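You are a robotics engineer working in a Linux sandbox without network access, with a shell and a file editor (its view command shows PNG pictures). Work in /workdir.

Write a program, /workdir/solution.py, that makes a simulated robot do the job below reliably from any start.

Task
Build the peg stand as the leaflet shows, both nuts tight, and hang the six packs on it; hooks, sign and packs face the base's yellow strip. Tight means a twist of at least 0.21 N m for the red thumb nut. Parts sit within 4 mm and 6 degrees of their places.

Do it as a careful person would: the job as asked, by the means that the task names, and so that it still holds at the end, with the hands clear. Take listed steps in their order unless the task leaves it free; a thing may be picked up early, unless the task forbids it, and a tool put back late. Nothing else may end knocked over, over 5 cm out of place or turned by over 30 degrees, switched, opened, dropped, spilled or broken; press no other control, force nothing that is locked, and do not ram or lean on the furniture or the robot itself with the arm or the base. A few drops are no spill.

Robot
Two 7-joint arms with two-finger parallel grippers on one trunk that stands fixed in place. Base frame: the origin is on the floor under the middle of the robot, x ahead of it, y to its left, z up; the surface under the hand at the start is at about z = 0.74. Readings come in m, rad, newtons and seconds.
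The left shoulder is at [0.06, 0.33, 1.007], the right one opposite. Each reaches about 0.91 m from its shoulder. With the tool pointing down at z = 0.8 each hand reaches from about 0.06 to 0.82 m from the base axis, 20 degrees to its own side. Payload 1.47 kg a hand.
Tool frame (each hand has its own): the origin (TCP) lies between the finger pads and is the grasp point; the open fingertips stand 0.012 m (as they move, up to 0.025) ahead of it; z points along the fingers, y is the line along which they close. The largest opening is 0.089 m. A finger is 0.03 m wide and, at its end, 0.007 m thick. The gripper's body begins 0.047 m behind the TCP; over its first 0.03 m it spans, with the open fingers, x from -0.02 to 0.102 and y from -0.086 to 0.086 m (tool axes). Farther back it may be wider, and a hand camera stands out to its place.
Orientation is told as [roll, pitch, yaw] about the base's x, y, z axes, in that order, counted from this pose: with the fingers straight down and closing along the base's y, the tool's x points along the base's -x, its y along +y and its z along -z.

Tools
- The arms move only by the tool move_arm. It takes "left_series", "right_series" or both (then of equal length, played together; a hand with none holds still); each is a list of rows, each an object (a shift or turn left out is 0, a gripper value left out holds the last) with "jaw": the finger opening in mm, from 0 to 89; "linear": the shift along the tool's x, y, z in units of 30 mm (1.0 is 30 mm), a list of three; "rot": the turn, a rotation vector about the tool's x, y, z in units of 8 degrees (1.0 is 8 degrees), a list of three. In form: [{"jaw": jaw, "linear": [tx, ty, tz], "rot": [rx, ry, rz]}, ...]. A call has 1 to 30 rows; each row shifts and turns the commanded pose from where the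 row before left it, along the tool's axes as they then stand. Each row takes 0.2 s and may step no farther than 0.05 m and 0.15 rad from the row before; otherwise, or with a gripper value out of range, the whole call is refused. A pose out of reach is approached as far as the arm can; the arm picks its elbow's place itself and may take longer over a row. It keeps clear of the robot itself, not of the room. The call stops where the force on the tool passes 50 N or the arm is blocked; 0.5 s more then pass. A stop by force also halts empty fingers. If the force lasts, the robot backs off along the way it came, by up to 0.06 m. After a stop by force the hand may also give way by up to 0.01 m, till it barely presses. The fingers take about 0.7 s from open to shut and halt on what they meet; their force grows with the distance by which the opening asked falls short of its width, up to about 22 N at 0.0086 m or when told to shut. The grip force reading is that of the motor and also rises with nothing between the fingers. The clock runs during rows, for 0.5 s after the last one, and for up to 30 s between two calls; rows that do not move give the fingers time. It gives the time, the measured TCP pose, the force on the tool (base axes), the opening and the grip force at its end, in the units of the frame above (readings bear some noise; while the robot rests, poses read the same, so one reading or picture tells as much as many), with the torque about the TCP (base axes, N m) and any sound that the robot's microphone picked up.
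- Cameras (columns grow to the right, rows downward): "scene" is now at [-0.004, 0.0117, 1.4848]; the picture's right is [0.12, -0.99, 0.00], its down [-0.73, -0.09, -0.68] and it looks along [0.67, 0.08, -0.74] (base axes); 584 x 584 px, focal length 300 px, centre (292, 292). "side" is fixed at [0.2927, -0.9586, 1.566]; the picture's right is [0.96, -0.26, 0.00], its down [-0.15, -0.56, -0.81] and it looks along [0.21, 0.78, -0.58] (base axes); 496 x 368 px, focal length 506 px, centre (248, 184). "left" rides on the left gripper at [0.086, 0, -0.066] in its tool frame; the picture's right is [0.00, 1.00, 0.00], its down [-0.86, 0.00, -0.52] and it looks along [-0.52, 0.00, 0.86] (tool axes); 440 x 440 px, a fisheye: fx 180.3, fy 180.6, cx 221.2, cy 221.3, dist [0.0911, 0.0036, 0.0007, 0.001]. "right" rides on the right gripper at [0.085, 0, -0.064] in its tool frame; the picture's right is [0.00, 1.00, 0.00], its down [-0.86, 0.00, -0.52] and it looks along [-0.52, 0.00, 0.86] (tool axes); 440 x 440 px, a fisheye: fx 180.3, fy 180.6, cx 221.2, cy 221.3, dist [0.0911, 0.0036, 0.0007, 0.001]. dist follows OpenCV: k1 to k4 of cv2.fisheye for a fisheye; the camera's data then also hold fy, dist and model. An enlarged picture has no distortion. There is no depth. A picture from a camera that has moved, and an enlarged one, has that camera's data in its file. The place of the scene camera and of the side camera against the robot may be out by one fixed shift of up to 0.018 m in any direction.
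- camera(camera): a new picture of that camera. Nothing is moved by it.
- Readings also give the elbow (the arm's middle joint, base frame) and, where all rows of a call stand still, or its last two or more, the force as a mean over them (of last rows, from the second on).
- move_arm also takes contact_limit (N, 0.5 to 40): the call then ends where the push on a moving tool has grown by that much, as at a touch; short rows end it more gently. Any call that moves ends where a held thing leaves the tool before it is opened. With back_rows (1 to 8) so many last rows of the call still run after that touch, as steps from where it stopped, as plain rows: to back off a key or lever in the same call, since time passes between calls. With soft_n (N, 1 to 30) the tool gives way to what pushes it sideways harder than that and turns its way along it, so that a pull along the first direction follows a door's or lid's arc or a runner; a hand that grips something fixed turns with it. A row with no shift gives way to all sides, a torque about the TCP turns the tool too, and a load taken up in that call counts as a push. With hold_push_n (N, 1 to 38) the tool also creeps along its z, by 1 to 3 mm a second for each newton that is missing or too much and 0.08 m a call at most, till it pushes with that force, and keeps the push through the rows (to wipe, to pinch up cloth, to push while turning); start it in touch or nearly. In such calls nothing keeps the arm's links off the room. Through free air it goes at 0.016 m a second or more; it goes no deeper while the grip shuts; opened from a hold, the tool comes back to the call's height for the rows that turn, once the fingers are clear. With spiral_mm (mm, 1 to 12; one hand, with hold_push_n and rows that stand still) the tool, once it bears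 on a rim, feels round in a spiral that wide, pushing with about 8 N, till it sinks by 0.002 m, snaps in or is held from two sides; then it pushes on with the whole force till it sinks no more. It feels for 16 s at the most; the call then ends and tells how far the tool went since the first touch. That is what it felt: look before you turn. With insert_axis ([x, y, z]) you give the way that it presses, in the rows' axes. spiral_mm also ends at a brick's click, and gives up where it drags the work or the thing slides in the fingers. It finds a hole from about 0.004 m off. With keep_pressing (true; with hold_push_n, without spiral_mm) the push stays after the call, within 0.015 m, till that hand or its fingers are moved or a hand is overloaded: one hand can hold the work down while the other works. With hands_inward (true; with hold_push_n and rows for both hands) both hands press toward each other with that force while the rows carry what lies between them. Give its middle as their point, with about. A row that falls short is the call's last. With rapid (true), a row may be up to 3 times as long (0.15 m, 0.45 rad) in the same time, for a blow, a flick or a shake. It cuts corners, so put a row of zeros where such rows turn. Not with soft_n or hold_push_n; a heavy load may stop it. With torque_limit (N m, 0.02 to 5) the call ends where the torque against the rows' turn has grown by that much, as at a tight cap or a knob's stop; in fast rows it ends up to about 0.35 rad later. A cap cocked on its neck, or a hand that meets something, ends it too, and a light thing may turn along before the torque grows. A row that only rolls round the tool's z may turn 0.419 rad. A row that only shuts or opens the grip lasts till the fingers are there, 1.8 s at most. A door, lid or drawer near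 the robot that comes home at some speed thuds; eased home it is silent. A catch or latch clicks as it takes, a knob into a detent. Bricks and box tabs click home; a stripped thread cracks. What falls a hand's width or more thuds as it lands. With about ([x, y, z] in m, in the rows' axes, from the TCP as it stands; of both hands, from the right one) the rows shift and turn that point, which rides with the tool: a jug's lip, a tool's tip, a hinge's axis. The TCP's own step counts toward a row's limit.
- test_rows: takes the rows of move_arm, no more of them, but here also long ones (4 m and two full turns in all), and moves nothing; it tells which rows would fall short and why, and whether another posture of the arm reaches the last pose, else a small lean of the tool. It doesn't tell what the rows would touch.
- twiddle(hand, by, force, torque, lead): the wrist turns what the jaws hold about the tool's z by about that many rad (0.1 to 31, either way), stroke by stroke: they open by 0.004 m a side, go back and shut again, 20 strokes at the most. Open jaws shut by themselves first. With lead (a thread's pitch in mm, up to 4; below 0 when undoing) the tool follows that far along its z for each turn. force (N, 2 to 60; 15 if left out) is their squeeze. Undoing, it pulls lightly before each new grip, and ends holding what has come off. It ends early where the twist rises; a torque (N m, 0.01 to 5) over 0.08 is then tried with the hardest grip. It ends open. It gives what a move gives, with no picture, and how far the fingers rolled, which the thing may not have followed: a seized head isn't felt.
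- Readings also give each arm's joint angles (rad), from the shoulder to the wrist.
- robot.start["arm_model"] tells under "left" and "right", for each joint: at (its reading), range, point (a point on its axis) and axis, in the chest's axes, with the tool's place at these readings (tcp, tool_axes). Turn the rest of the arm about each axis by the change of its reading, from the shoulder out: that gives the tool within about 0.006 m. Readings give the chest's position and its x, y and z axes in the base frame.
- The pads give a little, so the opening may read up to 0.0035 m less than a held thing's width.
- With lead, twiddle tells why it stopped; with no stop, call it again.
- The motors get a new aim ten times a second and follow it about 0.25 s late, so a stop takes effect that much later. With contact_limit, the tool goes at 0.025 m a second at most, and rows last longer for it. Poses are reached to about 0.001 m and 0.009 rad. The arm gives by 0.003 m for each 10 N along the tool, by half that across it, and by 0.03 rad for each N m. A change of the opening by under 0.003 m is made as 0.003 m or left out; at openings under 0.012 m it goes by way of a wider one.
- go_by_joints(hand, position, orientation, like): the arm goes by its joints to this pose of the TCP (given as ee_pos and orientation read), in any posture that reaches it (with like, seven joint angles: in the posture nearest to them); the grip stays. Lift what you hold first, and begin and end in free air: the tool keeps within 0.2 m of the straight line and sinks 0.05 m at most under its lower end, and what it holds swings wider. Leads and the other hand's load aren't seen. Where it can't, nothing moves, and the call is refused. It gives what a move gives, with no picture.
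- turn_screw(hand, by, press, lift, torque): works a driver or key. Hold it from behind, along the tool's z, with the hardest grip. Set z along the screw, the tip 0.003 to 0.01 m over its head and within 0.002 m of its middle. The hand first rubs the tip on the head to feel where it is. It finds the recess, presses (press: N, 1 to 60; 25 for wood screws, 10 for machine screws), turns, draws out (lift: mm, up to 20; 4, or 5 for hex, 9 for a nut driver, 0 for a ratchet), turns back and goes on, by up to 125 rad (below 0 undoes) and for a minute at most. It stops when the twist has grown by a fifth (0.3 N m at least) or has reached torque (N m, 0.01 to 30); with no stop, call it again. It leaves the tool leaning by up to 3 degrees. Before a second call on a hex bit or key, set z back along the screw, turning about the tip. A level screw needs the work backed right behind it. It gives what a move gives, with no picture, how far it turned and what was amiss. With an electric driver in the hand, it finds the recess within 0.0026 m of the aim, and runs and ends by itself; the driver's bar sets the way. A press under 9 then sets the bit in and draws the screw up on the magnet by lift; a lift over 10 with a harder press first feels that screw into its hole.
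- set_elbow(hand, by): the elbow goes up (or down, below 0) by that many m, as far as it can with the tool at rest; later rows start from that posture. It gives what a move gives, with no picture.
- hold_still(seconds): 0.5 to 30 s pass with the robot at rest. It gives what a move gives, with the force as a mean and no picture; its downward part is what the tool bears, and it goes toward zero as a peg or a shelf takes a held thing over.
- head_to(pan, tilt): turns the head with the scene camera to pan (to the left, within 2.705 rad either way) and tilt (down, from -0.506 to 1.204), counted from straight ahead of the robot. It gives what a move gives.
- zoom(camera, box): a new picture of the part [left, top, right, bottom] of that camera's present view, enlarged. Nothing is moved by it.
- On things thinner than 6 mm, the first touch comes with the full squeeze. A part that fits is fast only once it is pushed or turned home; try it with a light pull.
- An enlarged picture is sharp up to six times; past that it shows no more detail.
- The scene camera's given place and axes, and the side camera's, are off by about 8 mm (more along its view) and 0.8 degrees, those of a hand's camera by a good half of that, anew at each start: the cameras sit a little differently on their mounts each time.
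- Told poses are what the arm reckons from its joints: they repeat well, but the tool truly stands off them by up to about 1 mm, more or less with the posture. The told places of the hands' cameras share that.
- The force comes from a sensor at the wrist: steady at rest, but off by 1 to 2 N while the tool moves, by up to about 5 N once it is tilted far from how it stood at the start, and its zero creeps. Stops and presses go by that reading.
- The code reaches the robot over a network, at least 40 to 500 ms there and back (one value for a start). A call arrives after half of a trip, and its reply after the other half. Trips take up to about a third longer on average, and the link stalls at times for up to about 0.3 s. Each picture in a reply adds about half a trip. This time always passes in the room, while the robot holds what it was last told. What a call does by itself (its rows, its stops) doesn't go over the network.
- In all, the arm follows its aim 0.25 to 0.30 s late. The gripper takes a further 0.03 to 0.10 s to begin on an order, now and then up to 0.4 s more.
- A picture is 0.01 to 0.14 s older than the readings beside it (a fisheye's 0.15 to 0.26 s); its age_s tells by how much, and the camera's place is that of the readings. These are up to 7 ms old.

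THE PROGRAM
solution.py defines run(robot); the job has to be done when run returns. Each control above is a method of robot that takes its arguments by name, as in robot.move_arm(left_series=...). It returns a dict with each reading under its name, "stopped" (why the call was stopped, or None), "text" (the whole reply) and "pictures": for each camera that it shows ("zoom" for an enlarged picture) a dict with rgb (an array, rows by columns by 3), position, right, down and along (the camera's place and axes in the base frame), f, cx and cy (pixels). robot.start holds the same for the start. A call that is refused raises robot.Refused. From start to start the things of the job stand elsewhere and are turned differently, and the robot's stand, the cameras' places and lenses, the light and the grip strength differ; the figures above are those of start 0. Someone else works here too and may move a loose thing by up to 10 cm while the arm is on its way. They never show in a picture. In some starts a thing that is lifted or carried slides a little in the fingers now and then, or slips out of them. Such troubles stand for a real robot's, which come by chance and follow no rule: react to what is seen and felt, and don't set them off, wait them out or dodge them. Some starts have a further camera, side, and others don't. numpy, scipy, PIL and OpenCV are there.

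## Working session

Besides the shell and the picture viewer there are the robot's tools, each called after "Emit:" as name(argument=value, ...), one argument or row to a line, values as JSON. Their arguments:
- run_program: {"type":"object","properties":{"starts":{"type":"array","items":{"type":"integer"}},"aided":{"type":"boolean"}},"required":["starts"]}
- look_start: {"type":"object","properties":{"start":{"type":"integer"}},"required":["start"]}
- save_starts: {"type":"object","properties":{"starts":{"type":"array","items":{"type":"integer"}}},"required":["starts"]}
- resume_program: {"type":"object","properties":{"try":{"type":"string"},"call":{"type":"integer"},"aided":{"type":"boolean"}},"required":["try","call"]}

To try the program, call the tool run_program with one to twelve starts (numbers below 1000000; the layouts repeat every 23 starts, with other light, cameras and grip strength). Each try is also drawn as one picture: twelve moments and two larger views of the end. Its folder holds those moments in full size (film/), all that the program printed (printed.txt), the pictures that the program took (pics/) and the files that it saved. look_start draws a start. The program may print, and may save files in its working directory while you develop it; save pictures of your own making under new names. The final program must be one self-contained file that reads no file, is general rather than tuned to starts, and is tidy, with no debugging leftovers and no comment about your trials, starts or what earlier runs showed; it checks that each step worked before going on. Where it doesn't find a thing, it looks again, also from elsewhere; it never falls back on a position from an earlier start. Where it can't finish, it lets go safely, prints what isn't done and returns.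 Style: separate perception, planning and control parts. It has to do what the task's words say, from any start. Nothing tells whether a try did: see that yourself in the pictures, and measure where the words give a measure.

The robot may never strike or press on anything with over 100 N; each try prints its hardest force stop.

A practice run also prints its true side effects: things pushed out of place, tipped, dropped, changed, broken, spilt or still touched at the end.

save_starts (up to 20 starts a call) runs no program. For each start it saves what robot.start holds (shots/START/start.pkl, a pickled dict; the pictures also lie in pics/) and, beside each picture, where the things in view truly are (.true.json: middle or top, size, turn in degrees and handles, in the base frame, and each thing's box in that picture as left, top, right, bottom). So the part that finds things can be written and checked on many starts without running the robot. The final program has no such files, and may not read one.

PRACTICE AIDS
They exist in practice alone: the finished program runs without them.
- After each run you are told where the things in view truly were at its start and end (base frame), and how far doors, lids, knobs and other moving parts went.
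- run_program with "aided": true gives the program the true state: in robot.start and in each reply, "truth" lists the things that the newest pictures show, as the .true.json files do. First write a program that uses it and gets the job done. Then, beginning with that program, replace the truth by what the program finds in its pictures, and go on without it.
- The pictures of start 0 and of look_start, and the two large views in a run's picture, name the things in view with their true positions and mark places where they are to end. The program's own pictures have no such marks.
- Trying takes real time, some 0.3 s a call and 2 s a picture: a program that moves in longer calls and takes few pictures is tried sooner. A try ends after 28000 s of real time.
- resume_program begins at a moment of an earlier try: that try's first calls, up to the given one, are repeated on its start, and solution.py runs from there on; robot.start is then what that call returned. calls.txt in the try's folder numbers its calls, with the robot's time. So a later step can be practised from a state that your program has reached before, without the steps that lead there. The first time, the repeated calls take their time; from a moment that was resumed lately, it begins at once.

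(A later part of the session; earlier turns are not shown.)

```bash
cd /workdir && sed -n 1,330p src/f_planning.py
```

```text
# ---------------------------------------------------------------------------
# Planning: reach and routes
# ---------------------------------------------------------------------------

WRIST_BACK, WRIST_OFFSET, ARM_LENGTH = 0.247, 0.076, 0.649
TWIST_RANGE = (-15 * DEG, 375 * DEG)
LEAST_REACH, CRUISE_CLEARANCE, HAND_PAD = 0.010, 0.028, 2.0
STANCE_SCALE = np.array([1, 1, 1, 0.16, 0.16, 0.16])


def wrist_from_shoulder(arm, tools):
    return tools[..., :3, 3] - WRIST_BACK * tools[..., :3, 2] - arm.shoulder


def reach_margin(arm, tools):
    """How far each tool pose lies inside the arm's range."""
    wrist = wrist_from_shoulder(arm, tools)
    along = (wrist * tools[..., :3, 2]).sum(-1)
    across = np.sqrt(np.maximum((wrist ** 2).sum(-1) - along ** 2, 0))
    return np.minimum(ARM_LENGTH - np.hypot(across - WRIST_OFFSET, along), wrist[..., 0] - 0.13)


def bearing(arm, tools):
    wrist = wrist_from_shoulder(arm, tools)
    return np.arctan2(wrist[..., 1], wrist[..., 0])


def stance_of(tool):
    """A tool pose as six numbers: its position, the swing of the fingers from straight down, and its yaw."""
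    axis = np.cross(-EZ, tool[:3, 2])
    swing = axis / np.sinc(math.acos(np.clip(-tool[2, 2], -1, 1)) / math.pi)
    return np.r_[tool[:3, 3], swing[:2], yaw_of(turn(-swing) @ tool[:3, :3] @ FINGERS_DOWN)]


def tools_of(stances):
    stances = np.reshape(stances, (-1, 6))
    tools = np.tile(np.eye(4), (len(stances), 1, 1))
    tools[:, :3, 3] = stances[:, :3]
    tools[:, :3, :3] = turn(stances[:, 3:] * (1, 1, 0)) @ turn(stances[:, 3:] * (0, 0, 1)) @ FINGERS_DOWN
    return tools


def present_stance(arm):
    """The arm's stance, with the yaw wound as far as the wrist's last joint is."""
    stance = stance_of(arm.pose)
    expected = bearing(arm, arm.pose) + arm.sign * (arm.joints[6] + 195 * DEG)
    stance[5] = expected + wrap(stance[5] - expected)
    return stance


def within_reach(arm, stance, margin):
    """The stance drawn toward the shoulder until it has this margin."""
    stance = np.array(stance)
    for _ in range(4):
        short = max(0.0, margin - reach_margin(arm, tools_of(stance))[0])
        stance[:2] -= short * unit(stance[:2] - (0.35, 0.7 * arm.shoulder[1]))
    return stance


def outlines(arm, start, end):
    """Rough ways from one stance to another, as lists of stances."""
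    yield [start, end]
    lowest, rng = max(start[2], end[2]), np.random.default_rng(1)
    for height in lowest + np.array([0.0, 0.025, 0.055, 0.09, 0.13, 0.18, 0.24]):
        up, down = (within_reach(arm, np.r_[s[:2], height, s[3:]], 0.015) for s in (start, end))
        yield [start, up, down, end]
        for _ in range(10):
            middle = np.r_[rng.uniform((0.3, -0.2), (0.62, 0.2)) + (0, 0.4 * arm.shoulder[1]), height, 0, 0, 0]
            turn_from, turn_to = (within_reach(arm, np.r_[middle[:3], s[3:]], 0.02) for s in (start, end))
            yield [start, up, turn_from, turn_to, down, end]
            yield [start, up, (turn_from + turn_to) / 2, down, end]


def stance_gap(a, b):
    return np.linalg.norm((np.asarray(a) - b) * STANCE_SCALE, axis=-1)


def stances_along(way):
    return np.vstack([way[0]] + [np.linspace(a, b, 2 + int(stance_gap(a, b) / 0.012))[1:]
                                 for a, b in zip(way, way[1:]) if stance_gap(a, b) > MM])


class Passage:
    """The room that a tool and its load have between two stances."""

    def __init__(self, arm, start, end, obstacles):
        self.arm, self.ends, self.obstacles = arm, np.array([start, end]), obstacles
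        self.end_room = self.room(tools_of(self.ends))[:, None]
        self.least_reach = min(LEAST_REACH, *reach_margin(arm, tools_of(self.ends))) - 2 * MM
        self.random = np.random.default_rng(2)

    def room(self, tools):
        arm = self.arm
        room = separation(tools, hand_shape(round(arm.width), HAND_PAD).solids, self.obstacles, CRUISE_CLEARANCE)
        if arm.held:
            room = np.minimum(room, separation(tools @ arm.offset, arm.held.shape.solids, self.obstacles,
                                               CRUISE_CLEARANCE))
        return room

    def tolls(self, stances):
        """What it costs to pass through each stance: more close to things, endless too close or out of reach."""
        tools, from_ends = tools_of(stances), stance_gap(stances, self.ends[:, None])
        room = self.room(tools)
        needed = np.minimum((self.end_room - 1.5 * MM + 0.1 * from_ends).min(0), 0.008)
        wanted = np.minimum((self.end_room + 0.6 * from_ends).min(0), CRUISE_CLEARANCE)
        allowed = (room >= needed) & (reach_margin(self.arm, tools) >= self.least_reach)
        return np.where(allowed, 6 * np.maximum(wanted - room, 0), np.inf)

    def cost(self, way):
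        return stance_gap(way[:-1], way[1:]).sum() + self.tolls(stances_along(way)).sum()

    def explore(self):
        """A way found by growing random trees from both ends until they meet, or None."""
        trees = [[[end]] for end in self.ends]
        for attempt in range(500):
            share, spread = self.random.uniform(-0.5, 1.5), self.random.choice((0.03, 0.08, 0.15))
            aim = self.ends[0] + np.clip(share, 0, 1) * (self.ends[1] - self.ends[0])
            aim = aim + spread * self.random.normal(size=6) * (1, 1, 1, 2, 2, 4)
            tips = {}
            for side in (attempt % 2, 1 - attempt % 2):
                branch = trees[side][stance_gap([branch[-1] for branch in trees[side]], aim).argmin()]
                stances = stances_along([branch[-1], aim])
                free = np.argmax(np.r_[np.isinf(self.tolls(stances)), True])
                trees[side] += [[*branch, stance] for stance in stances[max(free - 1, 0):0:-4]]
                tips[side] = [*branch, stances[max(free - 1, 0)]]
                aim = tips[side][-1]
            if stance_gap(tips[0][-1], tips[1][-1]) < 2 * MM:
                return self.ease(tips[0] + tips[1][-2::-1])
        return None

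    def ease(self, way):
        """The way made shorter and roomier by leaving out and shifting its corners."""
        for _ in range(150):
            if len(way) > 2:
                k = self.random.integers(1, len(way) - 1)
                shifted = way[k] + 0.012 * self.random.normal(size=6) / STANCE_SCALE
                way[k - 1:k + 2] = min(([way[k - 1], *corner, way[k + 1]] for corner in ([way[k]], [], [shifted])),
                                       key=self.cost)
        return way


def routes(arm, target, obstacles):
    """Ways for the tool to a pose that keep it and its load clear of the obstacles, the best first."""
    start, end = present_stance(arm), stance_of(target)
    queue, passages = [], []
    for winding in range(-2, 3):
        wound = end + (0, 0, 0, 0, 0, 2 * math.pi * winding)
        twist = arm.sign * (wound[5] - bearing(arm, target))
        if TWIST_RANGE[0] < twist < TWIST_RANGE[1]:
            strain = 0.5 * max(0.0, abs(twist - math.pi) - 160 * DEG)
            passages.append(Passage(arm, start, wound, obstacles))
            queue += [(stance_gap(way[:-1], way[1:]).sum() + strain, passages[-1], way)
                      for way in outlines(arm, start, wound)]
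    given = 0
    while queue and given < 8:
        queue.sort(key=lambda entry: -entry[0])
        cost, passage, way = queue.pop()
        if passage is None:
            given += 1
            yield [*tools_of(stances_along(way)), target]
        elif np.isfinite(toll := passage.tolls(stances_along(way)).sum()):
            queue.append((cost + toll, None, way))
    for passage in passages * 2:
        if way := passage.explore():
            yield [*tools_of(stances_along(way)), target]


def parking_twist(arm):
    return np.clip(arm.sign * (present_stance(arm)[5] - bearing(arm, arm.pose)), 60 * DEG, 290 * DEG)


def parking(arm):
    """A pose beside the work area, with the upper arm upright and the wrist wound as it is, but off its stops."""
    outward = arm.sign * 30 * DEG
    return frame(arm.shoulder + (0.47 * math.cos(outward), 0.47 * math.sin(outward), 0.06),
                 tool_axes(outward + arm.sign * parking_twist(arm)))


def plain_posture(arm):
    """Rough joint angles for the parking pose with the elbow right above the line to the wrist."""
    outward = bearing(arm, parking(arm))
    return [-arm.sign * outward, 0.0, 0.0, 1.8, 0.0, 1.4, parking_twist(arm) - math.pi]


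def vantage(arm, point, yaw, height, obstacles):
    """A pose from which the hand's camera looks down at a point, facing along the yaw, or as near as it gets."""
    back = 0.6 * (height + 0.065) - 0.086
    stance = np.r_[point[:2] - back * np.array([math.cos(yaw), math.sin(yaw)]), point[2] + height, 0, 0, yaw]
    stance[0] = max(stance[0], 0.3)
    for _ in range(20):
        tool = tools_of(within_reach(arm, stance, 0.03))[0]
        if Body(hand_shape(89, HAND_PAD), tool).clearance(obstacles, 0.05) > 0.04:
            break
        stance[:3] += (-0.01, 0, 0.012)
    return tool


# ---------------------------------------------------------------------------
# Planning: grips, relays and the place of the base
# ---------------------------------------------------------------------------

HOP_COST, STEEPEST = 2.5, 62 * DEG
HOPELESS = 50.0
Hop = collections.namedtuple('Hop', 'arm grip part source target onto')


def way_out(shape, poses, tools, grip):
    """The shift that takes the open fingers off a thing and clear of it."""
    across, along = tools[..., :3, 1], tools[..., :3, 2]
    away = EZ - across[..., 2:] * across - along
    away /= np.linalg.norm(away, axis=-1, keepdims=True) + 1e-9
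    tips = tools[..., :3, 3] + fingertip(grip.width) * MM * along
    lowest = (tips * away).sum(-1) - 15 * MM * np.abs((tools[..., :3, 0] * away).sum(-1))
    corners = shape.corners() @ poses[..., :3, :3].swapaxes(-1, -2) + poses[..., None, :3, 3]
    return away * ((corners * away[..., None, :]).sum(-1).max(-1) - lowest + 12 * MM)[..., None]


def reach_cost(arm, tools):
    """The cost of working through the tool poses (..., step, 4, 4) with an arm; endless out of reach."""
    margin = reach_margin(arm, tools).min(-1)
    first = tools[..., 0, :, :]
    twist = arm.sign * (np.arctan2(-first[..., 0, 1], first[..., 1, 1]) - bearing(arm, first))
    cost = (1.5 * np.clip(1 - margin / 0.04, 0, 1) + 0.5 * np.clip(1 - np.abs(wrap(twist)) / (45 * DEG), 0, 1)
            + 3 * np.maximum(-arm.sign * first[..., 1, 3] - 0.08, 0))
    for failed in arm.failures:
        cost += 1.5 * (np.abs((first - failed) * (1, 1, 1, 25)).max((-1, -2)) < 0.15)
    return np.where(margin > LEAST_REACH, cost, np.inf)


def grip_options(shape, poses, entry, obstacles, arms=(), bias=0.0):
    """Each grip's cost at each pose, whatever the arm, and the tool poses that it passes through there.

    `entry` is the thing's way in, as shifts in its own axes, or None for straight up and down.
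    """
    poses = np.reshape(poses, (-1, 4, 4))
    ways = [raised(poses, 0.035)] if entry is None else [poses @ step for step in entry[:2]]
    costs = np.full((len(poses), len(shape.grips)), np.inf)
    tools = np.zeros((*costs.shape, 3 + len(ways), 4, 4))
    for g, grip in enumerate(shape.grips):
        at = poses @ grip.pose
        out = way_out(shape, poses, at, grip)
        tools[:, g] = np.stack([at, moved(at, out / 2), moved(at, out)] + [way @ grip.pose for way in ways], 1)
        costs[:, g] = grip.cost + 0.7 * (np.arccos(np.clip(-at[:, 2, 2], -1, 1)) / (45 * DEG)) ** 2
    costs += bias
    costs[-tools[:, :, 0, 2, 2] < math.cos(STEEPEST)] = np.inf
    if arms:
        costs[np.all([np.isinf(reach_cost(arm, tools)) for arm in arms], 0)] = np.inf
    for width, opening in {(grip.width, grip.opening) for grip in shape.grips}:
        alike = np.array([(grip.width, grip.opening) == (width, opening) for grip in shape.grips])
        tightest = np.full(costs.shape, 4 * MM)
        jaws = [(0, width + 5 * (entry is None)), (0, opening), (1, opening), (2, opening)]
        for step, jaw in jaws + [(3 + k, width) for k in range(len(ways))]:
            open_ = np.isfinite(costs) & alike & (tightest > 0.3 * MM)
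            room = separation(tools[open_][:, step], hand_shape(jaw, HAND_PAD).solids, obstacles, 4 * MM)
            tightest[open_] = np.minimum(tightest[open_], room)
        costs += np.where(tightest > 0.3 * MM, 1 - tightest / (4 * MM), np.inf)
    return costs, tools


def grip_costs(arms, shape, poses, entry, obstacles, bias=0.0):
    """The cost of each grip with each arm at each pose, as (pose, arm, grip)."""
    costs, tools = grip_options(shape, poses, entry, obstacles, arms, bias)
    return np.stack([costs + reach_cost(arm, tools) for arm in arms], 1)


def slot_bias(slot):
    """Rules out the grips with which a slot cannot be filled; a pack is led with the camera in front of it."""
    return np.array([0.0 if grip.firm and (slot.shape.kind != 'pack' or grip.pose[1, 0] < 0) else np.inf
                     for grip in slot.shape.grips])


def takings(arms, part, obstacles):
    """The poses in which a part may be gripped and the costs of the grips there.

    A part with rockings may be gripped aslant: it tips over into the line of the closing fingers.
    """
    twins = part.shape.twins(part.pose)
    rockings = part.shape.rockings if lean_of(part.pose) < 8 * DEG else []
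    sources = np.array([*twins, *(part.pose @ rocking for rocking in rockings)])
    costs = grip_costs(arms, part.shape, sources, None, obstacles)
    costs[len(twins):] += [1.2 if grip.cost == 0 else np.inf for grip in part.shape.grips]
    return sources, costs


def finger_room(world, arms, part):
    """Where the fingers will need to be to grip the other things that lie about."""
    fingers = []
    for body in world.others(part):
        if body.slot is None and body.kind in ('bar', 'sign', 'nut'):
            sources, costs = takings(arms, body, world.others(body, part) + [TABLE])
            k, _, g = np.unravel_index(costs.argmin(), costs.shape)
            grip = body.shape.grips[g]
            reach = grip.opening / 2 + 9
            fingers.append(Body(block('fingers', (-12, 12), (-reach, reach), (0, 20)), sources[k] @ grip.pose))
    return fingers


def resting_places(shape, room_map, wishes):
    """Poses in which a part can be set down on the table near the wished points, and the room round each."""
    places, found = grid(*WORK_AREA, 0.005), {}
    places = places[room_map[cells(places)] > 0.012]
    for r, rest in enumerate(shape.rests):
        repeats = shape.folds if abs(rest[2, 2]) > 0.99 else 1
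        for k in range(math.ceil(12 / repeats)):
            turned = spin(EZ, k * 30 * DEG) @ rest
            rim = np.unique(np.round(apply(turned, shape.points)[:, :2] / 0.004), axis=0) * 0.004
            room = np.minimum(room_map[cells(places[:, None, :2] + rim)].min(1), 0.05)
            for wish in wishes:
                best = np.argmax(6 * room - np.linalg.norm(places[:, :2] - wish[:2], axis=1) - (room < 0.006))
                if room[best] >= 0.006:
                    found[r, k, best] = moved(turned, places[best]), room[best]
    return [pose for pose, _ in found.values()], np.array([room for _, room in found.values()])


RELAY_RISK = {'post': 3.0, 'bar': 0.5, 'sign': 0.5, 'hook': 2.0, 'nut': 0.0, 'pack': 0.5}


def hands_clash(shape):
    """For each two grips on a shape, whether two hands in them would come too close."""
    hand, tools = hand_shape(30, 6.0), np.array([grip.pose for grip in shape.grips])
    return np.array([separation(tools, hand.solids, [Body(hand, tool)]) < 0.012 for tool in tools])


class Transfer:
    """The ways to bring a part to its slot: straight there, or by setting it down or handing it over first.

    `costs` tells for each target, arm and grip what is left to pay once the part is held like that.
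    """
```

```bash
cd /workdir && sed -n 331,560p src/f_planning.py; cat src/g_control.py
```

```text
    def __init__(self, world, arms, part, slot, goal):
        self.world, self.arms, self.part, self.goal = world, arms, part, goal
        self.obstacles = world.others(part) + [TABLE]
        self.targets = part.shape.twins(goal)
        self.costs = grip_costs(arms, part.shape, self.targets, slot.entry, self.obstacles, slot_bias(slot))
        self.onto = np.array(['slot'] * len(self.targets))

    def add(self, onto, targets, costs):
        self.targets = np.concatenate([self.targets, targets.reshape(-1, 4, 4)])
        self.costs = np.concatenate([self.costs, costs.reshape(-1, *self.costs.shape[1:])])
        self.onto = np.r_[self.onto, [onto] * (len(self.costs) - len(self.onto))]

    def with_relays(self, keep_out=()):
        """Adds places on the table, outside the given bodies, at which the part can be gripped anew."""
        part, shape = self.part, self.part.shape
        room_map = self.world.room_map([*self.world.others(part), *keep_out, *finger_room(self.world, self.arms, part)])
        wishes = [np.array([0.35, 0.0]), (part.position + self.goal[:3, 3]) / 2, part.position]
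        spots, room = resting_places(shape, room_map, wishes[:2 if shape.kind == 'nut' else 3])
        drops = np.array([0, 3, 6] if shape.kind in ('nut', 'hook') else [0]) * MM
        laid = np.array([[shape.twins(raised(spot, drop)) for spot in spots] for drop in drops])
        laid = laid.reshape(len(drops), len(spots), shape.folds, 4, 4)
        costs = grip_costs(self.arms, shape, laid, None, [*self.obstacles, *keep_out[-1:]])
        costs = costs.reshape(*laid.shape[:3], *self.costs.shape[1:])
        risk = np.maximum(1 - room / 0.02, 0) + np.where(laid[0, :, 0, 2, 2] > 0.9, RELAY_RISK[shape.kind], 0.3)
        take_up, set_down = costs[0].min(1), costs + (150 * drops[:, None] + risk)[..., None, None, None]
        onward = np.full(len(spots), HOPELESS)
        for _ in range(4):
            best = np.minimum(self.costs.min(0), (set_down.min((0, 2)) + onward[:, None, None]).min(0, initial=np.inf))
            onward = np.minimum((take_up + best).min((1, 2)) + HOP_COST, HOPELESS)
        self.add('table', laid, set_down + onward[:, None, None, None])
        return self

    def with_hand_overs(self):
        """Adds poses in the air in which the other hand can take a long part over."""
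        shape = self.part.shape
        if shape.kind in ('bar', 'sign'):
            poses = np.array([twin for x, yaw, roll in itertools.product((0.38, 0.46), range(0, 360, 30), (-45, 45))
                              for twin in shape.twins(flat(x, 0, 0.99, yaw * DEG) @ spin(EX, roll * DEG))])
            costs = grip_costs(self.arms, shape, poses, None, self.obstacles)
            lean = (poses[:, None] @ [grip.pose for grip in shape.grips])[..., 1, 2]
            costs += np.stack([np.where(-arm.sign * lean > 0.4, 0, np.inf) for arm in self.arms], 1)
            onward = (costs + self.costs.min(0))[:, ::-1, None] + np.where(hands_clash(shape), np.inf, HOP_COST)
            self.add('air', poses, costs + onward.min(-1))
        return self

    def first_hop(self, sources, take, onto):
        """The whole cost and the first hop, given the costs of taking the part as (source, arm, grip)."""
        give = np.where(np.isin(self.onto, onto)[:, None, None], self.costs, np.inf)
        total = take.min(0) + give.min(0)
        a, g = np.unravel_index(total.argmin(), total.shape)
        source = sources[take[:, a, g].argmin()]
        turning = np.arccos(np.clip((np.einsum('nij,ij->n', self.targets[:, :3, :3], source[:3, :3]) - 1) / 2, -1, 1))
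        k = (give[:, a, g] + 0.1 * turning).argmin()
        return total[a, g], Hop(self.arms[a], self.part.shape.grips[g], self.part, source, self.targets[k], self.onto[k])

    def from_rest(self, onto=('slot', 'table', 'air')):
        return self.first_hop(*takings(self.arms, self.part, self.obstacles), onto)

    def from_other_hand(self, giver):
        sources, take = takings(self.arms, self.part, [*self.obstacles, Body(hand_shape(30, 6.0), giver.pose)])
        take[:, self.arms.index(giver)] = np.inf
        return self.first_hop(sources, take, ('slot', 'table'))

    def from_own_hand(self, arm):
        take = np.full((1, *self.costs.shape[1:]), np.inf)
        take[0, self.arms.index(arm), [grip is arm.grip for grip in self.part.shape.grips]] = 0
        return self.first_hop([self.part.pose], take, 'table')


def cheapest(plans, limit=HOPELESS):
    cost, plan = min(plans, key=lambda pair: pair[0], default=(np.inf, None))
    return plan if cost < limit else None


def next_transfer(world, arms, part, base_pose=None):
    """The transfer of a part to the next free slot of its kind."""
    slot = next(slot for slot in STEPS if slot.shape is part.shape and not world.mounted(slot))
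    return Transfer(world, arms, part, slot, (world.one('base').pose if base_pose is None else base_pose) @ slot.pose)


def plan_reseating(world, arms, part, slot):
    """A grip on a nut or pack that is on its stud or hook, to bring it home from there; or None."""
    if world.misfit(part, slot)[1] > 40 * DEG:
        return None
    sources, obstacles = part.shape.twins(part.pose), world.others(part)
    costs = grip_costs(arms, part.shape, sources, [UP], obstacles, slot_bias(slot))
    if part.kind == 'pack':
        costs += grip_costs(arms, part.shape, world.goal(slot), [UP], obstacles)
    k, a, g = np.unravel_index(costs.argmin(), costs.shape)
    return cheapest([(costs[k, a, g], Hop(arms[a], part.shape.grips[g], part, sources[k], world.goal(slot), 'seat'))])


def plan_step(world, arms, slot):
    """The next hop toward filling a slot, or None if no loose part can be brought there."""
    transfers = [Transfer(world, arms, part, slot, world.goal(slot)) for part in world.loose(slot.shape)]
    return (cheapest([transfer.from_rest() for transfer in transfers], 2 * HOP_COST)
            or cheapest([transfer.with_relays().with_hand_overs().from_rest() for transfer in transfers]))


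def plan_hand_over(world, arms, giver):
    hop = cheapest([next_transfer(world, arms, giver.held).with_relays().from_other_hand(giver)])
    if hop is None:
        raise Mishap(f'the other hand cannot take the {giver.held.kind}')
    return hop


Nudge = collections.namedtuple('Nudge', 'arm part tool shift')


def touches(part):
    """Poses of the shut hand in which its fingertips rest on top of a part."""
    points = []
    for low, high in part.shape.solids:
        half, longest = (high - low) / 2, np.diag(high - low)[np.argmax(high - low)]
        rise = (half / (np.abs(part.pose[2, :3]) + 1e-9)).min() * EZ
        points += [apply(part.pose, low + half + share * longest) + rise for share in (-0.35, 0, 0.35)]
    swings = [(0, 0)] + [tilt * DEG * turn(k * 45 * DEG * EZ)[:2, 0] for tilt in (22, 44) for k in range(8)]
    tools = tools_of([(0, 0, 0, *swing, yaw * DEG) for swing in swings for yaw in range(0, 360, 45)])
    tip = np.array([(x, y, fingertip(0)) for x in (-15, 15) for y in (-7, 7)]) * MM @ tools[:, :3, :3].swapaxes(1, 2)
    lowest = tip[..., 2:] < tip[..., 2:].min(1, keepdims=True) + MM
    tools = np.concatenate([moved(tools, point - (tip * lowest).sum(1) / lowest.sum(1)) for point in points])
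    return tools[separation(raised(tools, 1.5 * MM), hand_shape(0).solids, [part]) > 0]


def plan_nudge(world, arms, part):
    """How to draw a part that cannot be gripped where it lies into the open, by a fingertip on its top; or None."""
    others, hand = world.others(part) + [TABLE], hand_shape(0, HAND_PAD).solids
    if takings(arms, part, others)[1].min() < 2:
        return None
    shifts = np.array([length * turn(k * 30 * DEG * EZ)[:, 0] for length in (0.025, 0.05, 0.08) for k in range(12)])
    poses = np.array([[moved(part.pose, share * shift) for share in (0.15, 0.3, 0.5, 0.75, 1)] for shift in shifts])
    room = separation(poses, part.shape.solids, others[:-1], 0.03).reshape(len(shifts), -1)
    take = grip_costs(arms, part.shape, [part.shape.twins(pose) for pose in poses[:, -1]], None, others)
    costs = np.minimum(take.reshape(len(shifts), -1).min(1), 8) - 60 * room[:, -1] + 15 * np.linalg.norm(shifts, axis=1)
    costs += 400 * np.maximum(min(part.clearance(others[:-1]), 0) - room.min(1), 0)
    costs[world.room_map([])[cells(poses[:, -1, :3, 3])] < 0.02] += 3
    tools = touches(part)
    for way in (0.0, -0.02, -0.04):
        tools = tools[separation(tools @ frame(way * EZ), hand, others) > MM]
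    aside = np.linalg.norm((tools[:, :3, 3] + fingertip(0) * MM * tools[:, :3, 2] - part.middle)[:, :2], axis=1)
    plans = []
    for k in np.argsort(costs)[:12] if len(tools) else ():
        ways = np.stack([moved(tools, share * shifts[k]) for share in (0, 0.25, 0.5, 0.75, 1)], 1)
        free = separation(ways, hand, others).reshape(len(tools), -1).min(1) > MM
        for arm in arms:
            cost = np.where(free, reach_cost(arm, ways) + 2 * (1 + tools[:, 2, 2]) + 15 * aside, np.inf)
            plans.append((costs[k] + cost.min(), Nudge(arm, part, tools[cost.argmin()], shifts[k])))
    return cheapest(plans)


def plan_clearing(world, arms, parts, sweep):
    """A hop that takes one of the parts out of the way of the base's sweep, or None."""
    return cheapest([next_transfer(world, arms, part, sweep[-1].pose).with_relays(sweep).from_rest('table')
                     for part in parts])


def build_costs(world, arms, shifts):
    """What it would cost to do all steps with the base moved by each of the shifts."""
    base, total = world.one('base'), np.zeros(len(shifts))
    stand, supply = [base, TABLE], {}
    for slot in STEPS[1:]:
        shape, goal = slot.shape, base.pose @ slot.pose
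        if shape not in supply:
            supply[shape] = [takings(arms, part, world.others(part) + [TABLE])[1].min(0) for part in world.loose(shape)]
        costs, tools = grip_options(shape, shape.twins(goal)[::max(1, shape.folds // 4)], slot.entry, stand,
                                    bias=slot_bias(slot))
        usable = np.nonzero(np.isfinite(costs))
        tools = shifts[:, None, None] @ tools[usable]
        give = np.stack([costs[usable] + reach_cost(arm, tools) for arm in arms], 1)
        cost = give.min((1, 2), initial=np.inf) + HOP_COST + RELAY_RISK[shape.kind]
        for take in sorted(supply[shape], key=lambda costs: -costs.min())[:1]:
            if np.isfinite(take.min()):
                cost = np.minimum(cost, (give + take[:, usable[1]] - take.min()).min((1, 2), initial=np.inf))
        total += np.minimum(cost, 100)
        stand.append(Body(shape, goal))
    return total


Drag = collections.namedtuple('Drag', 'target grips clearing')


def plan_drag(world, arms):
    """Where to pull the base with both hands so that all steps are in easy reach; None if it may stay."""
    base = world.one('base')
    steps = np.array(list(itertools.product(np.arange(-0.24, 0.001, 0.015), np.arange(-0.09, 0.1, 0.03),
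                                            np.arange(-45, 46, 15) * DEG)))
    targets = np.array([flat(*(base.position + (x, y, 0)), yaw_of(base.pose) + yaw) for x, y, yaw in steps])
    sweeps = np.array([[blend(base.pose, target, share) for share in (0.2, 0.4, 0.6, 0.8, 1)] for target in targets])

    def swept_room(bodies):
        return separation(sweeps, base.shape.solids, bodies, 0.02).reshape(len(targets), -1).min(1)

    fixtures = [body for body in world.bodies if body.kind in FIXTURES]
    movable = world.others(base, *fixtures)
    free = swept_room(fixtures) > min(0.012, base.clearance(fixtures) - MM)
    room_map = world.room_map([])
    free &= np.array([room_map[cells(apply(target, base.shape.points[::4]))].min() > 0.012 for target in targets])
    blocked = np.array([swept_room([body]) < min(0.015, base.clearance([body]) - MM) for body in movable])
    effort = 2.5 + 8 * np.hypot(steps[:, 0], steps[:, 1]) + 1.5 * np.abs(steps[:, 2]) + 3.0 * blocked.sum(0)
    choices = np.flatnonzero(free)
    costs = build_costs(world, arms, np.concatenate([targets[choices] @ inverse(base.pose), [UP]]))
    obstacles = world.others(base) + [TABLE]
    start = grip_costs(arms, base.shape, base.pose, None, obstacles)[0]
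    for k in np.argsort(costs[:-1] + effort[choices])[:40]:
        choice = choices[k]
        if costs[k] + effort[choice] >= costs[-1]:
            break
        blockers = [body for body, row in zip(movable, blocked) if row[choice]]
        sweep = [base.at(pose) for pose in sweeps[choice]]
        holds = start + grip_costs(arms, base.shape, targets[choice], None, world.others(base, *blockers) + [TABLE])[0]
        pairs = [(holds[0, i] + holds[1, j], i, j) for i, j in itertools.product(*map(np.flatnonzero, np.isfinite(holds)))
                 if hands_apart(arms, [base.shape.grips[i], base.shape.grips[j]], (base.pose, targets[choice]))]
        clearing = plan_clearing(world, arms, blockers, sweep) if pairs and blockers else None
        if pairs and (clearing or not blockers):
            return Drag(targets[choice], [base.shape.grips[i] for i in min(pairs)[1:]], clearing)
    return None


def hands_apart(arms, grips, poses):
    """Whether two hands on the base keep clear of each other, with the arms uncrossed."""
    shape = hand_shape(grips[0].opening, 8.0)
    for pose in poses:
        left, right = (pose @ grip.pose for grip in grips)
        if left[1, 3] < right[1, 3] - 0.06 or Body(shape, left).clearance([Body(shape, right)]) < 0.02:
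            return False
    return True


# ---------------------------------------------------------------------------
# Control: the robot
# ---------------------------------------------------------------------------

ROW_SHIFT, ROW_TURN, ROWS_PER_CALL = 0.030, 8 * DEG, 30
FREE_STEP, CARRY_STEP, FINE_STEP, CREEP_STEP = 0.045, 0.028, 0.005, 0.002


def row_between(a, b):
    twist = twist_between(a, b)
    return {'linear': (twist[:3] / ROW_SHIFT).tolist(), 'rot': (twist[3:] / ROW_TURN).tolist()}


def rows_through(poses, step):
    """Rows that lead from the first pose through the others; poses that lie close together share a row."""
    rows, last = [], poses[0]
    for pose, following in zip(poses[1:], [*poses[2:], None]):
        if following is not None and step > FINE_STEP and np.all(np.array(gap(last, following)) < (step, 0.145)):
            continue
        distance, angle = gap(last, pose)
        count = max(1, math.ceil(distance / step), math.ceil(angle / 0.145))
        rows += [row_between(blend(last, pose, k / count), blend(last, pose, (k + 1) / count)) for k in range(count)]
        last = pose
    return rows


class Rig:
    """The robot and its latest readings."""

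    def __init__(self, robot):
        self.robot, self.readings = robot, dict(robot.start)
        self.arms = [Arm(self, 'left', 1), Arm(self, 'right', -1)]

    def call(self, control, **arguments):
        """Works a control. Gives why it stopped, or an empty text."""
        reply = getattr(self.robot, control)(**arguments)
        self.readings.update(reply)
        for arm in self.arms:
            if arm.held:
                arm.held.pose = arm.pose @ arm.offset
        return reply['stopped'] or ''

    def play(self, series, **options):
        """Plays rows, given by arm, in as many calls as they need."""
        for first in range(0, max(map(len, series.values())), ROWS_PER_CALL):
            stop = self.call('move_arm', **options, **{
                arm.name + '_series': rows[first:first + ROWS_PER_CALL] for arm, rows in series.items()})
            if stop:
                return stop
        return ''

    def picture(self, camera):
        return self.robot.camera(camera=camera)['pictures'][camera]

    def zoom(self, camera, box):
        return self.robot.zoom(camera=camera, box=[float(edge) for edge in box])['pictures']['zoom']

    def limbs(self):
        return [body for arm in self.arms for body in arm.limbs()]


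class Arm:
    """One arm with its gripper, and what it holds: the body, the grip and the body's pose in the tool frame."""

    def __init__(self, rig, name, sign):
        self.rig, self.name, self.sign = rig, name, sign
        self.held = self.grip = self.offset = None
        self.failures = []
        start = rig.readings
        self.shoulder = np.array(start['chest position']) + start['arm_model'][name]['point'][1]
        self.lens = start['pictures'][name]
        self.eye = inverse(self.pose) @ picture_pose(self.lens)

    def reading(self, name):
        return np.array(self.rig.readings[f'{self.name}_{name}'], float)

    @property
    def pose(self):
        axes = Rotation.from_euler('xyz', self.reading('orientation')).as_matrix() @ FINGERS_DOWN
        return frame(self.reading('ee_pos'), axes)

    @property
    def width(self):
        return float(np.clip(self.reading('grip_width') / MM, 0, 89))

    @property
    def joints(self):
        return self.reading('joint angles')

    @property
    def hand(self):
        return Body(hand_shape(round(self.width)), self.pose)

    def limbs(self):
        """The hand, the forearm and the upper arm."""
        joints = [self.pose[:3, 3] - WRIST_BACK * self.pose[:3, 2], self.reading('elbow'), self.shoulder]
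        bodies = [self.hand]
        for a, b in zip(joints, joints[1:]):
            x = unit(b - a)
            y = unit(np.cross(EZ + 0.01 * EX, x))
            link = block('link', (-40, np.linalg.norm(b - a) / MM + 40), (-60, 60), (-65, 65))
            bodies.append(Body(link, frame(a, np.column_stack([x, y, np.cross(x, y)]))))
        return bodies

    def move(self, *poses, step=FINE_STEP, **options):
        return self.rig.play({self: rows_through([self.pose, *poses], step)}, **options)

    def can_follow(self, poses):
        """Asks the robot whether the arm reaches all along a way."""
        picks = np.unique(np.linspace(0, len(poses) - 1, ROWS_PER_CALL + 1).round().astype(int))
        way = [self.pose] + [poses[k] for k in picks[1:]]
        reply = self.rig.robot.test_rows(**{self.name + '_series': [row_between(a, b) for a, b in zip(way, way[1:])]})
        return not any('fall short' in key for key in reply)

    def swing_to(self, pose, like):
        """Goes by the joints to a pose, in the posture nearest to these angles, where the robot allows it."""
        orientation = Rotation.from_matrix(pose[:3, :3] @ FINGERS_DOWN).as_euler('xyz')
        with contextlib.suppress(self.rig.robot.Refused):
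            self.rig.call('go_by_joints', hand=self.name, position=pose[:3, 3].tolist(),
                          orientation=orientation.tolist(), like=[float(angle) for angle in like])

    def settle(self, pose, **options):
        """Moves to a pose close by and corrects what is left over."""
        for _ in range(3):
            distance, angle = gap(self.pose, pose)
            if distance < 0.6 * MM and angle < 0.6 * DEG:
                break
            stop = self.move(pose, **options)
            if stop:
                return stop
        return ''

    def set_jaw(self, opening):
        return self.rig.play({self: [{'jaw': float(opening)}]})

    def take(self, body, grip):
        self.held, self.grip, self.offset = body, grip, inverse(grip.pose)
        body.pose = self.pose @ self.offset

    def tool_for(self, pose):
        """The tool's pose that puts the held thing into this one."""
        return pose @ inverse(self.offset)

    def grips_well(self):
        return abs(self.width - self.grip.width) < 1.3

    def grips_anything(self):
        return self.width > self.grip.squeeze + 1.3

    def let_go(self):
        self.set_jaw(self.grip.opening)
        self.held = None

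    def feel_in(self, push, radius):
        """Presses down and feels round for the hole."""
        down = self.pose[:3, :3].T @ -EZ
        return self.rig.play({self: [{}] * 6}, hold_push_n=push, spiral_mm=radius, insert_axis=down.tolist())
```

```bash
cd /workdir && cat src/h_job.py
```

```text
# ---------------------------------------------------------------------------
# Control: handling of the parts
# ---------------------------------------------------------------------------

NUT_TORQUE, THREAD_PITCH, THREAD_LENGTH = 0.3, 1.0, 6 * MM
LIFT = 0.035
PROBES = [np.zeros(3)] + [2.2 * MM * turn(k * 60 * DEG * EZ)[:, 0] for k in (0, 3, 1, 4, 2, 5)]


class Handler:
    """Carries out the planned moves and checks each of them."""

    def __init__(self, rig, world, observer):
        self.rig, self.world, self.observer = rig, world, observer

    def obstacles(self, arm):
        return self.world.others(arm.held) + [TABLE] + [other.hand for other in self.rig.arms if other is not arm]

    def travel(self, arm, target, unseen=()):
        """Takes the tool through free air to a pose."""
        if np.all(np.array(gap(arm.pose, target)) < (MM, DEG)):
            return
        for way in itertools.islice(routes(arm, target, [*self.obstacles(arm), *unseen]), 12):
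            if arm.can_follow(way):
                stop = arm.move(*way[1:], step=CARRY_STEP if arm.held else FREE_STEP)
                self.check(arm, stop)
                if np.any(np.array(gap(arm.pose, target)) > (0.01, 4 * DEG)):
                    raise Mishap(f'the {arm.name} hand fell short')
                return
        raise Mishap(f'there is no way for the {arm.name} hand')

    def check(self, arm, stop):
        """Raises a mishap if a move ended early or the held thing no longer sits as it was gripped."""
        if arm.held and not arm.grips_well():
            raise Mishap(f'the {arm.held.kind} slipped')
        if stop:
            raise Mishap(f'the {arm.name} hand was stopped')

    def rise(self, arm, height):
        """Lifts the hand by a step, drawing it in as far as its reach asks."""
        return arm.move(tools_of(within_reach(arm, stance_of(raised(arm.pose, height)), 0.005))[0], contact_limit=8)

    def park(self):
        """Takes both hands out of the head's view, and undoes the drift of the elbows."""
        for arm in sorted(self.rig.arms, key=lambda arm: -arm.pose[2, 3]):
            try:
                if np.linalg.norm(arm.pose[:3, 3] - parking(arm)[:3, 3]) > 0.02:
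                    self.travel(arm, parking(arm))
            except Mishap:
                for _ in range(math.ceil((1.06 - arm.pose[2, 3]) / 0.04)):
                    self.rise(arm, 0.04)
            if arm.pose[2, 3] > 1.03 and (abs(arm.joints[2]) > 0.45 or gap(arm.pose, parking(arm))[0] > 0.02):
                arm.swing_to(parking(arm), plain_posture(arm))

    def nearest_arm(self, point):
        """The arm on the point's side; the other one is taken out of its way."""
        arm, other = self.rig.arms[::1 if point[1] > 0 else -1]
        if gap(other.pose, parking(other))[0] > 0.02:
            self.park()
        return arm

    def look_round(self, point, shape):
        """Views from several sides of a point at which a thing of this shape may lie or stand."""
        arm, size = self.nearest_arm(point), shape.radius / MM
        unseen = [Body(block('unseen', (-size, size), (-size, size), (0, min(1.3 * size, 90))), frame(point))]
        aim, margin = point + min(0.3 * shape.radius, 0.02) * EZ, shape.radius + 0.03
        views = [self.observer.scene_view(aim, margin)]
        for yaw in np.array([90, 0, 270]) * DEG:
            with contextlib.suppress(Mishap):
                height = 0.2 if shape.kind == 'post' else 0.09 + 0.7 * shape.radius
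                self.travel(arm, vantage(arm, aim, arm.sign * yaw, height, self.world.bodies + unseen), unseen)
                views.append(self.observer.hand_view(arm, aim, margin))
        return [view for view in views if view]

    def grasp(self, hop):
        """Looks at a part from close by and grips it. Gives False if it lies so that a new plan is needed."""
        arm, grip, part = hop.arm, hop.grip, hop.part
        arm.set_jaw(grip.opening)
        tool = hop.source @ grip.pose
        self.travel(arm, moved(tool, way_out(part.shape, hop.source, tool, grip)))
        relation = inverse(part.pose) @ hop.source
        self.observer.inspect(arm, part)
        source = nearest_spin(part.pose, hop.source) if part.kind == 'nut' else part.pose @ relation
        tool = source @ grip.pose
        others = self.world.others(part) + [TABLE]
        if gap(source, hop.source)[1] > 10 * DEG or Body(hand_shape(grip.opening), tool).clearance(others) < -MM:
            return False
        self.travel(arm, moved(tool, way_out(part.shape, source, tool, grip)))
        self.check(arm, arm.move(tool, contact_limit=6) or arm.settle(tool, contact_limit=6))
        arm.set_jaw(grip.squeeze)
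        arm.take(part, grip)
        if not arm.grips_well():
            self.withdraw(arm)
            raise Mishap(f'the fingers did not close on the {part.kind} as they should')
        return True

    def lift(self, arm):
        self.check(arm, arm.move(raised(arm.pose, LIFT), step=0.009))

    def withdraw(self, arm):
        """Opens the fingers and takes them off the thing."""
        part, grip = arm.held, arm.grip
        arm.let_go()
        self.check(arm, arm.move(moved(arm.pose, way_out(part.shape, part.pose, arm.pose, grip)), step=0.01))

    def carry(self, arm, pose):
        self.travel(arm, arm.tool_for(pose))

    def lower(self, arm, pose, beyond):
        """Lowers the held thing to a pose, the last bit slowly, and on by up to `beyond` until it touches."""
        force = 3 if arm.held.kind in ('bar', 'sign', 'pack') else 4
        near = arm.tool_for(raised(pose, 3 * MM))
        if not (arm.pose[2, 3] > near[2, 3] + MM and arm.move(near, contact_limit=force)):
            arm.move(arm.tool_for(raised(pose, -beyond)), step=CREEP_STEP, contact_limit=force)

    def set_down(self, arm, target):
        """Sets the held thing down on the table. A nut or hook may tip or roll, so it is measured anew."""
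        part = arm.held
        self.carry(arm, raised(target, LIFT))
        self.lower(arm, target, 2 * MM)
        self.withdraw(arm)
        if part.kind in ('nut', 'hook') or gap(part.pose, target)[0] > 4 * MM:
            self.world.forget(part)

    def mount(self, arm, slot, target):
        """Brings the held part into its slot."""
        twin = inverse(self.world.goal(slot)) @ target
        if arm.held.kind == 'pack':
            self.carry(arm, target @ slot.entry[0])
            self.hang(arm, slot)
        else:
            self.carry(arm, raised(target @ slot.entry[0], 0.012))
            self.insert(arm, slot, twin)
        self.finish(arm, slot)

    def finish(self, arm, slot):
        """Takes a part that has found its seat the rest of the way, lets it go and measures how it sits."""
        part = arm.held
        self.world.seatings[slot] += 1
        if part.kind == 'nut':
            self.tighten(arm, slot)
        elif part.kind == 'pack':
            goal = self.world.goal(slot)
            arm.settle(arm.tool_for(goal @ slot.entry[-1]), contact_limit=3)
            self.lower(arm, goal, 1.5 * MM)
        self.withdraw(arm)
        seen, merit = self.observer.seen_in(arm, part, slot)
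        if merit < 0.9 * FOUND:
            raise Mishap(f'the {slot.name} is not to be seen in its place')
        part.pose = seen.pose
        if self.world.sits(part, slot):
            self.world.install(part, slot)

    def insert(self, arm, slot, twin):
        """Lowers the held part into or onto its seat; where it does not go in, it is tried all round."""
        for attempt, asides in enumerate((PROBES[:1], PROBES)):
            above = raised(self.world.goal(slot) @ slot.entry[0] @ twin, 0.012 * attempt)
            self.check(arm, arm.move(arm.tool_for(above), contact_limit=4))
            goal = self.observer.align(arm, slot) @ twin
            if any(self.probe(arm, slot, moved(goal, aside), feel=not attempt) for aside in asides):
                return
        raise Mishap(f'the {slot.name} does not go in')

    def probe(self, arm, slot, goal, feel):
        """Lowers the held part at one place, and feels round there if asked to. Gives whether it went in."""
        part, slack = arm.held, slot.mouth / (2 if arm.held.kind == 'hook' else 4)
        seated = raised(goal, THREAD_LENGTH if part.kind == 'nut' else 0.0)
        self.check(arm, arm.settle(arm.tool_for(raised(goal, slot.mouth + 3 * MM)), contact_limit=4))
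        self.lower(arm, seated, slack)
        if seated[2, 3] + 4 * MM < part.position[2] < goal[2, 3] + slot.mouth - 6 * MM:
            arm.move(raised(arm.pose, seated[2, 3] - part.position[2] - 2 * MM), step=CREEP_STEP, contact_limit=8)
        if feel and part.position[2] > seated[2, 3] + slack and arm.grips_well():
            arm.feel_in(10, 4)
        self.check(arm, '')
        if part.position[2] < seated[2, 3] + slack:
            return True
        self.check(arm, arm.move(arm.tool_for(raised(goal, slot.mouth + 5 * MM))))
        return False

    def tighten(self, arm, slot):
        """Spins the held nut down its stud until the twist is reached."""
        for _ in range(6):
            stop = self.rig.call('twiddle', hand=arm.name, by=25, lead=THREAD_PITCH, torque=NUT_TORQUE, force=15)
            if stop:
                break
        if 'rose to the torque' not in stop:
            self.withdraw(arm)
            raise Mishap(f'the {slot.name} did not run down tight')

    def hang(self, arm, slot):
        """Threads the held pack onto its hook."""
        for _ in range(3):
            goal = self.observer.align(arm, slot)
            look, *way = [arm.tool_for(goal @ step) for step in slot.entry]
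            self.check(arm, arm.move(way[0], step=0.008) or arm.settle(way[0]))
            stop = arm.move(*way[1:3], step=CREEP_STEP, contact_limit=3) or arm.move(way[-1], contact_limit=3)
            self.check(arm, '')
            if not stop:
                return
            back = arm.pose[:3, 3] @ goal[:3, 1] - MM
            self.check(arm, arm.move(*[pose for pose in way[::-1] if pose[:3, 3] @ goal[:3, 1] < back], look))
        raise Mishap(f'the {slot.name} does not go onto its hook')

    def nudge(self, plan):
        """Draws a part aside with the shut fingertips on its top."""
        arm, back = plan.arm, frame(-0.04 * EZ)
        arm.set_jaw(0)
        self.travel(arm, plan.tool @ back)
        if not arm.move(raised(plan.tool, 4 * MM), contact_limit=4):
            arm.move(raised(plan.tool, -6 * MM), step=CREEP_STEP, contact_limit=4)
        start = arm.pose
        arm.move(moved(start, plan.shift), contact_limit=15)
        plan.part.pose = moved(plan.part.pose, arm.pose[:3, 3] - start[:3, 3])
        arm.move(arm.pose @ back, step=0.01)
        self.world.forget(plan.part)

    def drag_base(self, drag):
        """Pulls the base over the table by its two sockets."""
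        base, arms = self.world.one('base'), self.rig.arms
        for arm, grip in zip(arms, drag.grips):
            arm.set_jaw(grip.opening)
            tool = base.pose @ grip.pose
            self.travel(arm, moved(tool, way_out(base.shape, base.pose, tool, grip)))
            self.observer.inspect(arm, base)
        for arm, grip in zip(arms, drag.grips):
            self.check(arm, arm.move(base.pose @ grip.pose, contact_limit=6))
        self.rig.play({arm: [{'jaw': 0.0}] for arm in arms})
        distance, angle = gap(base.pose, drag.target)
        shares = np.linspace(0, 1, 2 + int((distance + 0.15 * angle) / 0.006))
        holds = [inverse(base.pose) @ arm.pose for arm in arms]
        if all(abs(arm.width - grip.width) < 1.5 for arm, grip in zip(arms, drag.grips)):
            ways = [[blend(base.pose, drag.target, share) @ hold for share in shares] for hold in holds]
            self.rig.play({arm: [row_between(a, b) for a, b in zip(way, way[1:])] for arm, way in zip(arms, ways)})
        self.world.put_base(blend(*(arm.pose @ inverse(hold) for arm, hold in zip(arms, holds)), 0.5))
        self.world.put_base(flat(*base.position[:2], TABLE_Z, yaw_of(base.pose)))
        self.rig.play({arm: [{'jaw': grip.opening}] for arm, grip in zip(arms, drag.grips)})
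        self.rig.play({arm: [row_between(arm.pose, raised(arm.pose, 0.01))] * 6 for arm in arms})

    def put_away(self, arm):
        """Sets the held thing down at a free place or, failing that, right below the hand."""
        part = arm.held
        with contextlib.suppress(Mishap):
            self.rise(arm, LIFT)
            hop = cheapest([next_transfer(self.world, self.rig.arms, part).with_relays().from_own_hand(arm)], np.inf)
            if hop:
                arm.grip = arm.grip._replace(width=arm.width)
                self.set_down(arm, hop.target)
        if arm.held and arm.grips_anything():
            floor = self.world.on_floor([part.middle])[0, 2]
            arm.move(raised(arm.pose, floor - part.corners[:, 2].min() - 2 * MM), contact_limit=3)

    def make_safe(self):
        """Frees the hands after a mishap and lifts them clear."""
        for arm in self.rig.arms:
            if part := arm.held:
                if arm.grips_anything():
                    self.put_away(arm)
                if arm.held:
                    part.airborne = not arm.grips_anything()
                    arm.let_go()
                self.world.forget(part)
            for _ in range(5):
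                if arm.hand.clearance(self.world.bodies + [TABLE]) < 0.012 or arm.pose[2, 3] < 0.84:
                    self.rise(arm, 0.03)


def nearest_spin(pose, like):
    """The pose of a round thing, spun about its axis so that it is turned most like the given one."""
    between = pose[:3, :3].T @ like[:3, :3]
    return pose @ spin(EZ, math.atan2(between[1, 0] - between[0, 1], between[0, 0] + between[1, 1]))


# ---------------------------------------------------------------------------
# The job
# ---------------------------------------------------------------------------

HEAD_TILTS = (0.88, 0.8, 0.95)
LOOKOUTS = [np.array([x, y, TABLE_Z]) for x in (0.4, 0.68) for y in (-0.42, -0.14, 0.14, 0.42)]
TRIES_PER_STEP = 14


class Job:
    def __init__(self, robot):
        self.rig, self.world = Rig(robot), World()
        self.observer = Observer(self.rig, self.world)
        self.handler = Handler(self.rig, self.world, self.observer)
        self.given_up = set()

    def undone(self):
        return [slot for slot in STEPS[1:] if not self.world.mounted(slot)]

    def prepare(self, head_tilt):
        """Clears the view, finds the things and calibrates the cameras on the base. Gives whether that worked."""
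        self.rig.call('head_to', pan=0.0, tilt=head_tilt)
        self.handler.park()
        self.observer.first_survey()
        base, views = self.world.one('base'), []
        for arm in self.rig.arms if base else ():
            for yaw in np.array([15, 110, 250]) * DEG:
                with contextlib.suppress(Mishap):
                    self.handler.travel(arm, vantage(arm, base.position, arm.sign * yaw, 0.2, self.world.bodies))
                    views.append(self.observer.hand_view(arm, base.corners, 0.05))
            self.handler.park()
        return base is not None and self.observer.calibrate([view for view in views if view])

    def clues(self, shape):
        """Places at which a missing part may be: first as seen by the head, then by the hands all over the table."""
        yield from self.observer.head_clues(shape)
        near = self.world.last_seen.get(shape) or self.world.one('board') or self.world.one('base')
        for point in sorted(LOOKOUTS, key=lambda point: np.linalg.norm(point - near.position)):
            with contextlib.suppress(Mishap):
                arm = self.handler.nearest_arm(point)
                self.handler.travel(arm, vantage(arm, point, 0.0, 0.22, self.world.bodies))
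                yield from self.observer.hand_clues(arm, shape, point)

    def hunt(self, shape):
        """Finds one missing part of a shape, wherever and however it lies. Gives whether it did."""
        studied = []
        for point in self.clues(shape):
            if all(np.linalg.norm(point - other) > 0.3 * shape.radius for other in studied):
                studied.append(point)
                views = self.handler.look_round(point, shape)
                if views and self.observer.study(shape, point, views):
                    return True
        return False

    def find_missing(self, slot):
        """Hunts for all missing parts; for one that a hunt has missed, again only once it is needed."""
        for shape in PARTS:
            needed = shape is slot.shape and not self.world.loose(shape)
            if self.world.lacks(shape) > 0 and (needed or shape not in self.given_up):
                if not all(self.hunt(shape) for _ in range(self.world.lacks(shape))):
                    self.given_up.add(shape)
                self.handler.park()

    def shift(self, hop, slot):
        """Carries out a hop. What fails in it is avoided next time, and the part is measured anew."""
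        handler, arm, part, pose = self.handler, hop.arm, hop.part, hop.source
        giver = next((other for other in self.rig.arms if other.held is part), None)
        try:
            if not handler.grasp(hop):
                if giver:
                    raise Mishap(f'the {part.kind} cannot be handed over')
                return
            if giver:
                handler.withdraw(giver)
                handler.travel(giver, parking(giver))
            elif hop.onto != 'seat':
                handler.lift(arm)
            pose = hop.target
            if hop.onto == 'seat':
                handler.finish(arm, slot)
            elif hop.onto == 'slot':
                handler.mount(arm, slot, hop.target)
            elif hop.onto == 'table':
                handler.set_down(arm, hop.target)
            else:
                handler.carry(arm, hop.target)
                self.shift(plan_hand_over(self.world, self.rig.arms, arm), slot)
        except Mishap:
            if not arm.held or arm.grips_well():
                arm.failures.append(pose @ hop.grip.pose)
            if not any(other.held is part for other in self.rig.arms):
                self.world.forget(part)
            raise

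    def advance(self, slot):
        """Does the next thing toward filling a slot."""
        world, arms = self.world, self.rig.arms
        for part in world.loose(slot.shape):
            if part.kind != 'nut' and world.sits(part, slot):
                return world.install(part, slot)
        if part := world.perched(slot):
            return self.reseat(part, slot)
        if slot is STEPS[1]:
            self.observer.map_clutter()
            if drag := plan_drag(world, arms):
                return self.shift(drag.clearing, slot) if drag.clearing else self.handler.drag_base(drag)
        if hop := plan_step(world, arms, slot):
            return self.shift(hop, slot)
        for part in world.loose(slot.shape):
            if nudge := plan_nudge(world, arms, part):
                nudge.arm.failures.append(nudge.tool)
                return self.handler.nudge(nudge)
        for part in world.loose(slot.shape):
            world.forget(part)
        world.put_frame(world.one('base').pose)
        raise Mishap(f'no part for the {slot.name} is found within reach')

    def reseat(self, part, slot):
        """Brings home a nut or pack that is on its stud or hook already; it is never pulled off."""
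        if hop := plan_reseating(self.world, self.rig.arms, part, slot):
            self.shift(hop, slot)
        elif part.kind == 'pack':
            print(f'{slot.name}: it hangs a little off its place, where the fingers have no room')
            part.slot = slot
        else:
            self.world.forget(part)

    def fill(self, slot):
        """Works on a slot until its part sits in it."""
        for _ in range(TRIES_PER_STEP):
            try:
                self.find_missing(slot)
                self.advance(slot)
            except Exception as mishap:
                print(f'{slot.name}: {mishap}')
                self.handler.make_safe()
            self.handler.park()
            self.observer.survey()
            if self.world.mounted(slot):
                return
        raise Mishap(f'the {slot.name} could not be fitted')

    def review(self, slot):
        """Looks once more at a pack, and mends it if a later step has clearly disturbed it."""
        world, part = self.world, self.world.mounted(slot)
        arm, aim = self.handler.nearest_arm(part.position), apply(world.mounted(slot.host).pose, (0, -0.04, -0.04))
        for aside in np.array([0, 35, -35]) * DEG:
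            with contextlib.suppress(Mishap):
                yaw = yaw_of(world.goal(slot)) + 90 * DEG + aside
                self.handler.travel(arm, vantage(arm, aim, yaw, 0.12, world.bodies))
            seen, merit = self.observer.seen_in(arm, part, slot)
            if merit > 0.7 * FOUND and world.sits(seen, slot, 1.8):
                return
        part.pose, part.slot = seen.pose, None
        if merit < 0.7 * FOUND:
            world.forget(part)
        self.handler.park()
        self.fill(slot)

    def run(self):
        if not any(self.prepare(tilt) for tilt in HEAD_TILTS):
            raise Mishap('the base is not to be found')
        for slot in STEPS[1:]:
            self.fill(slot)
        for slot in sorted((slot for slot in STEPS if slot.shape.kind == 'pack'), key=lambda slot: slot.pose[0, 3]):
            self.review(slot)
        self.handler.park()


def run(robot):
    job = Job(robot)
    try:
        job.run()
    except Exception as reason:
        print(f'Stopped: {reason}')
        job.handler.make_safe()
        job.handler.park()
    undone = job.undone()
    print('Not done: ' + ', '.join(slot.name for slot in undone) if undone else 'The peg stand is built and stocked.')
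```

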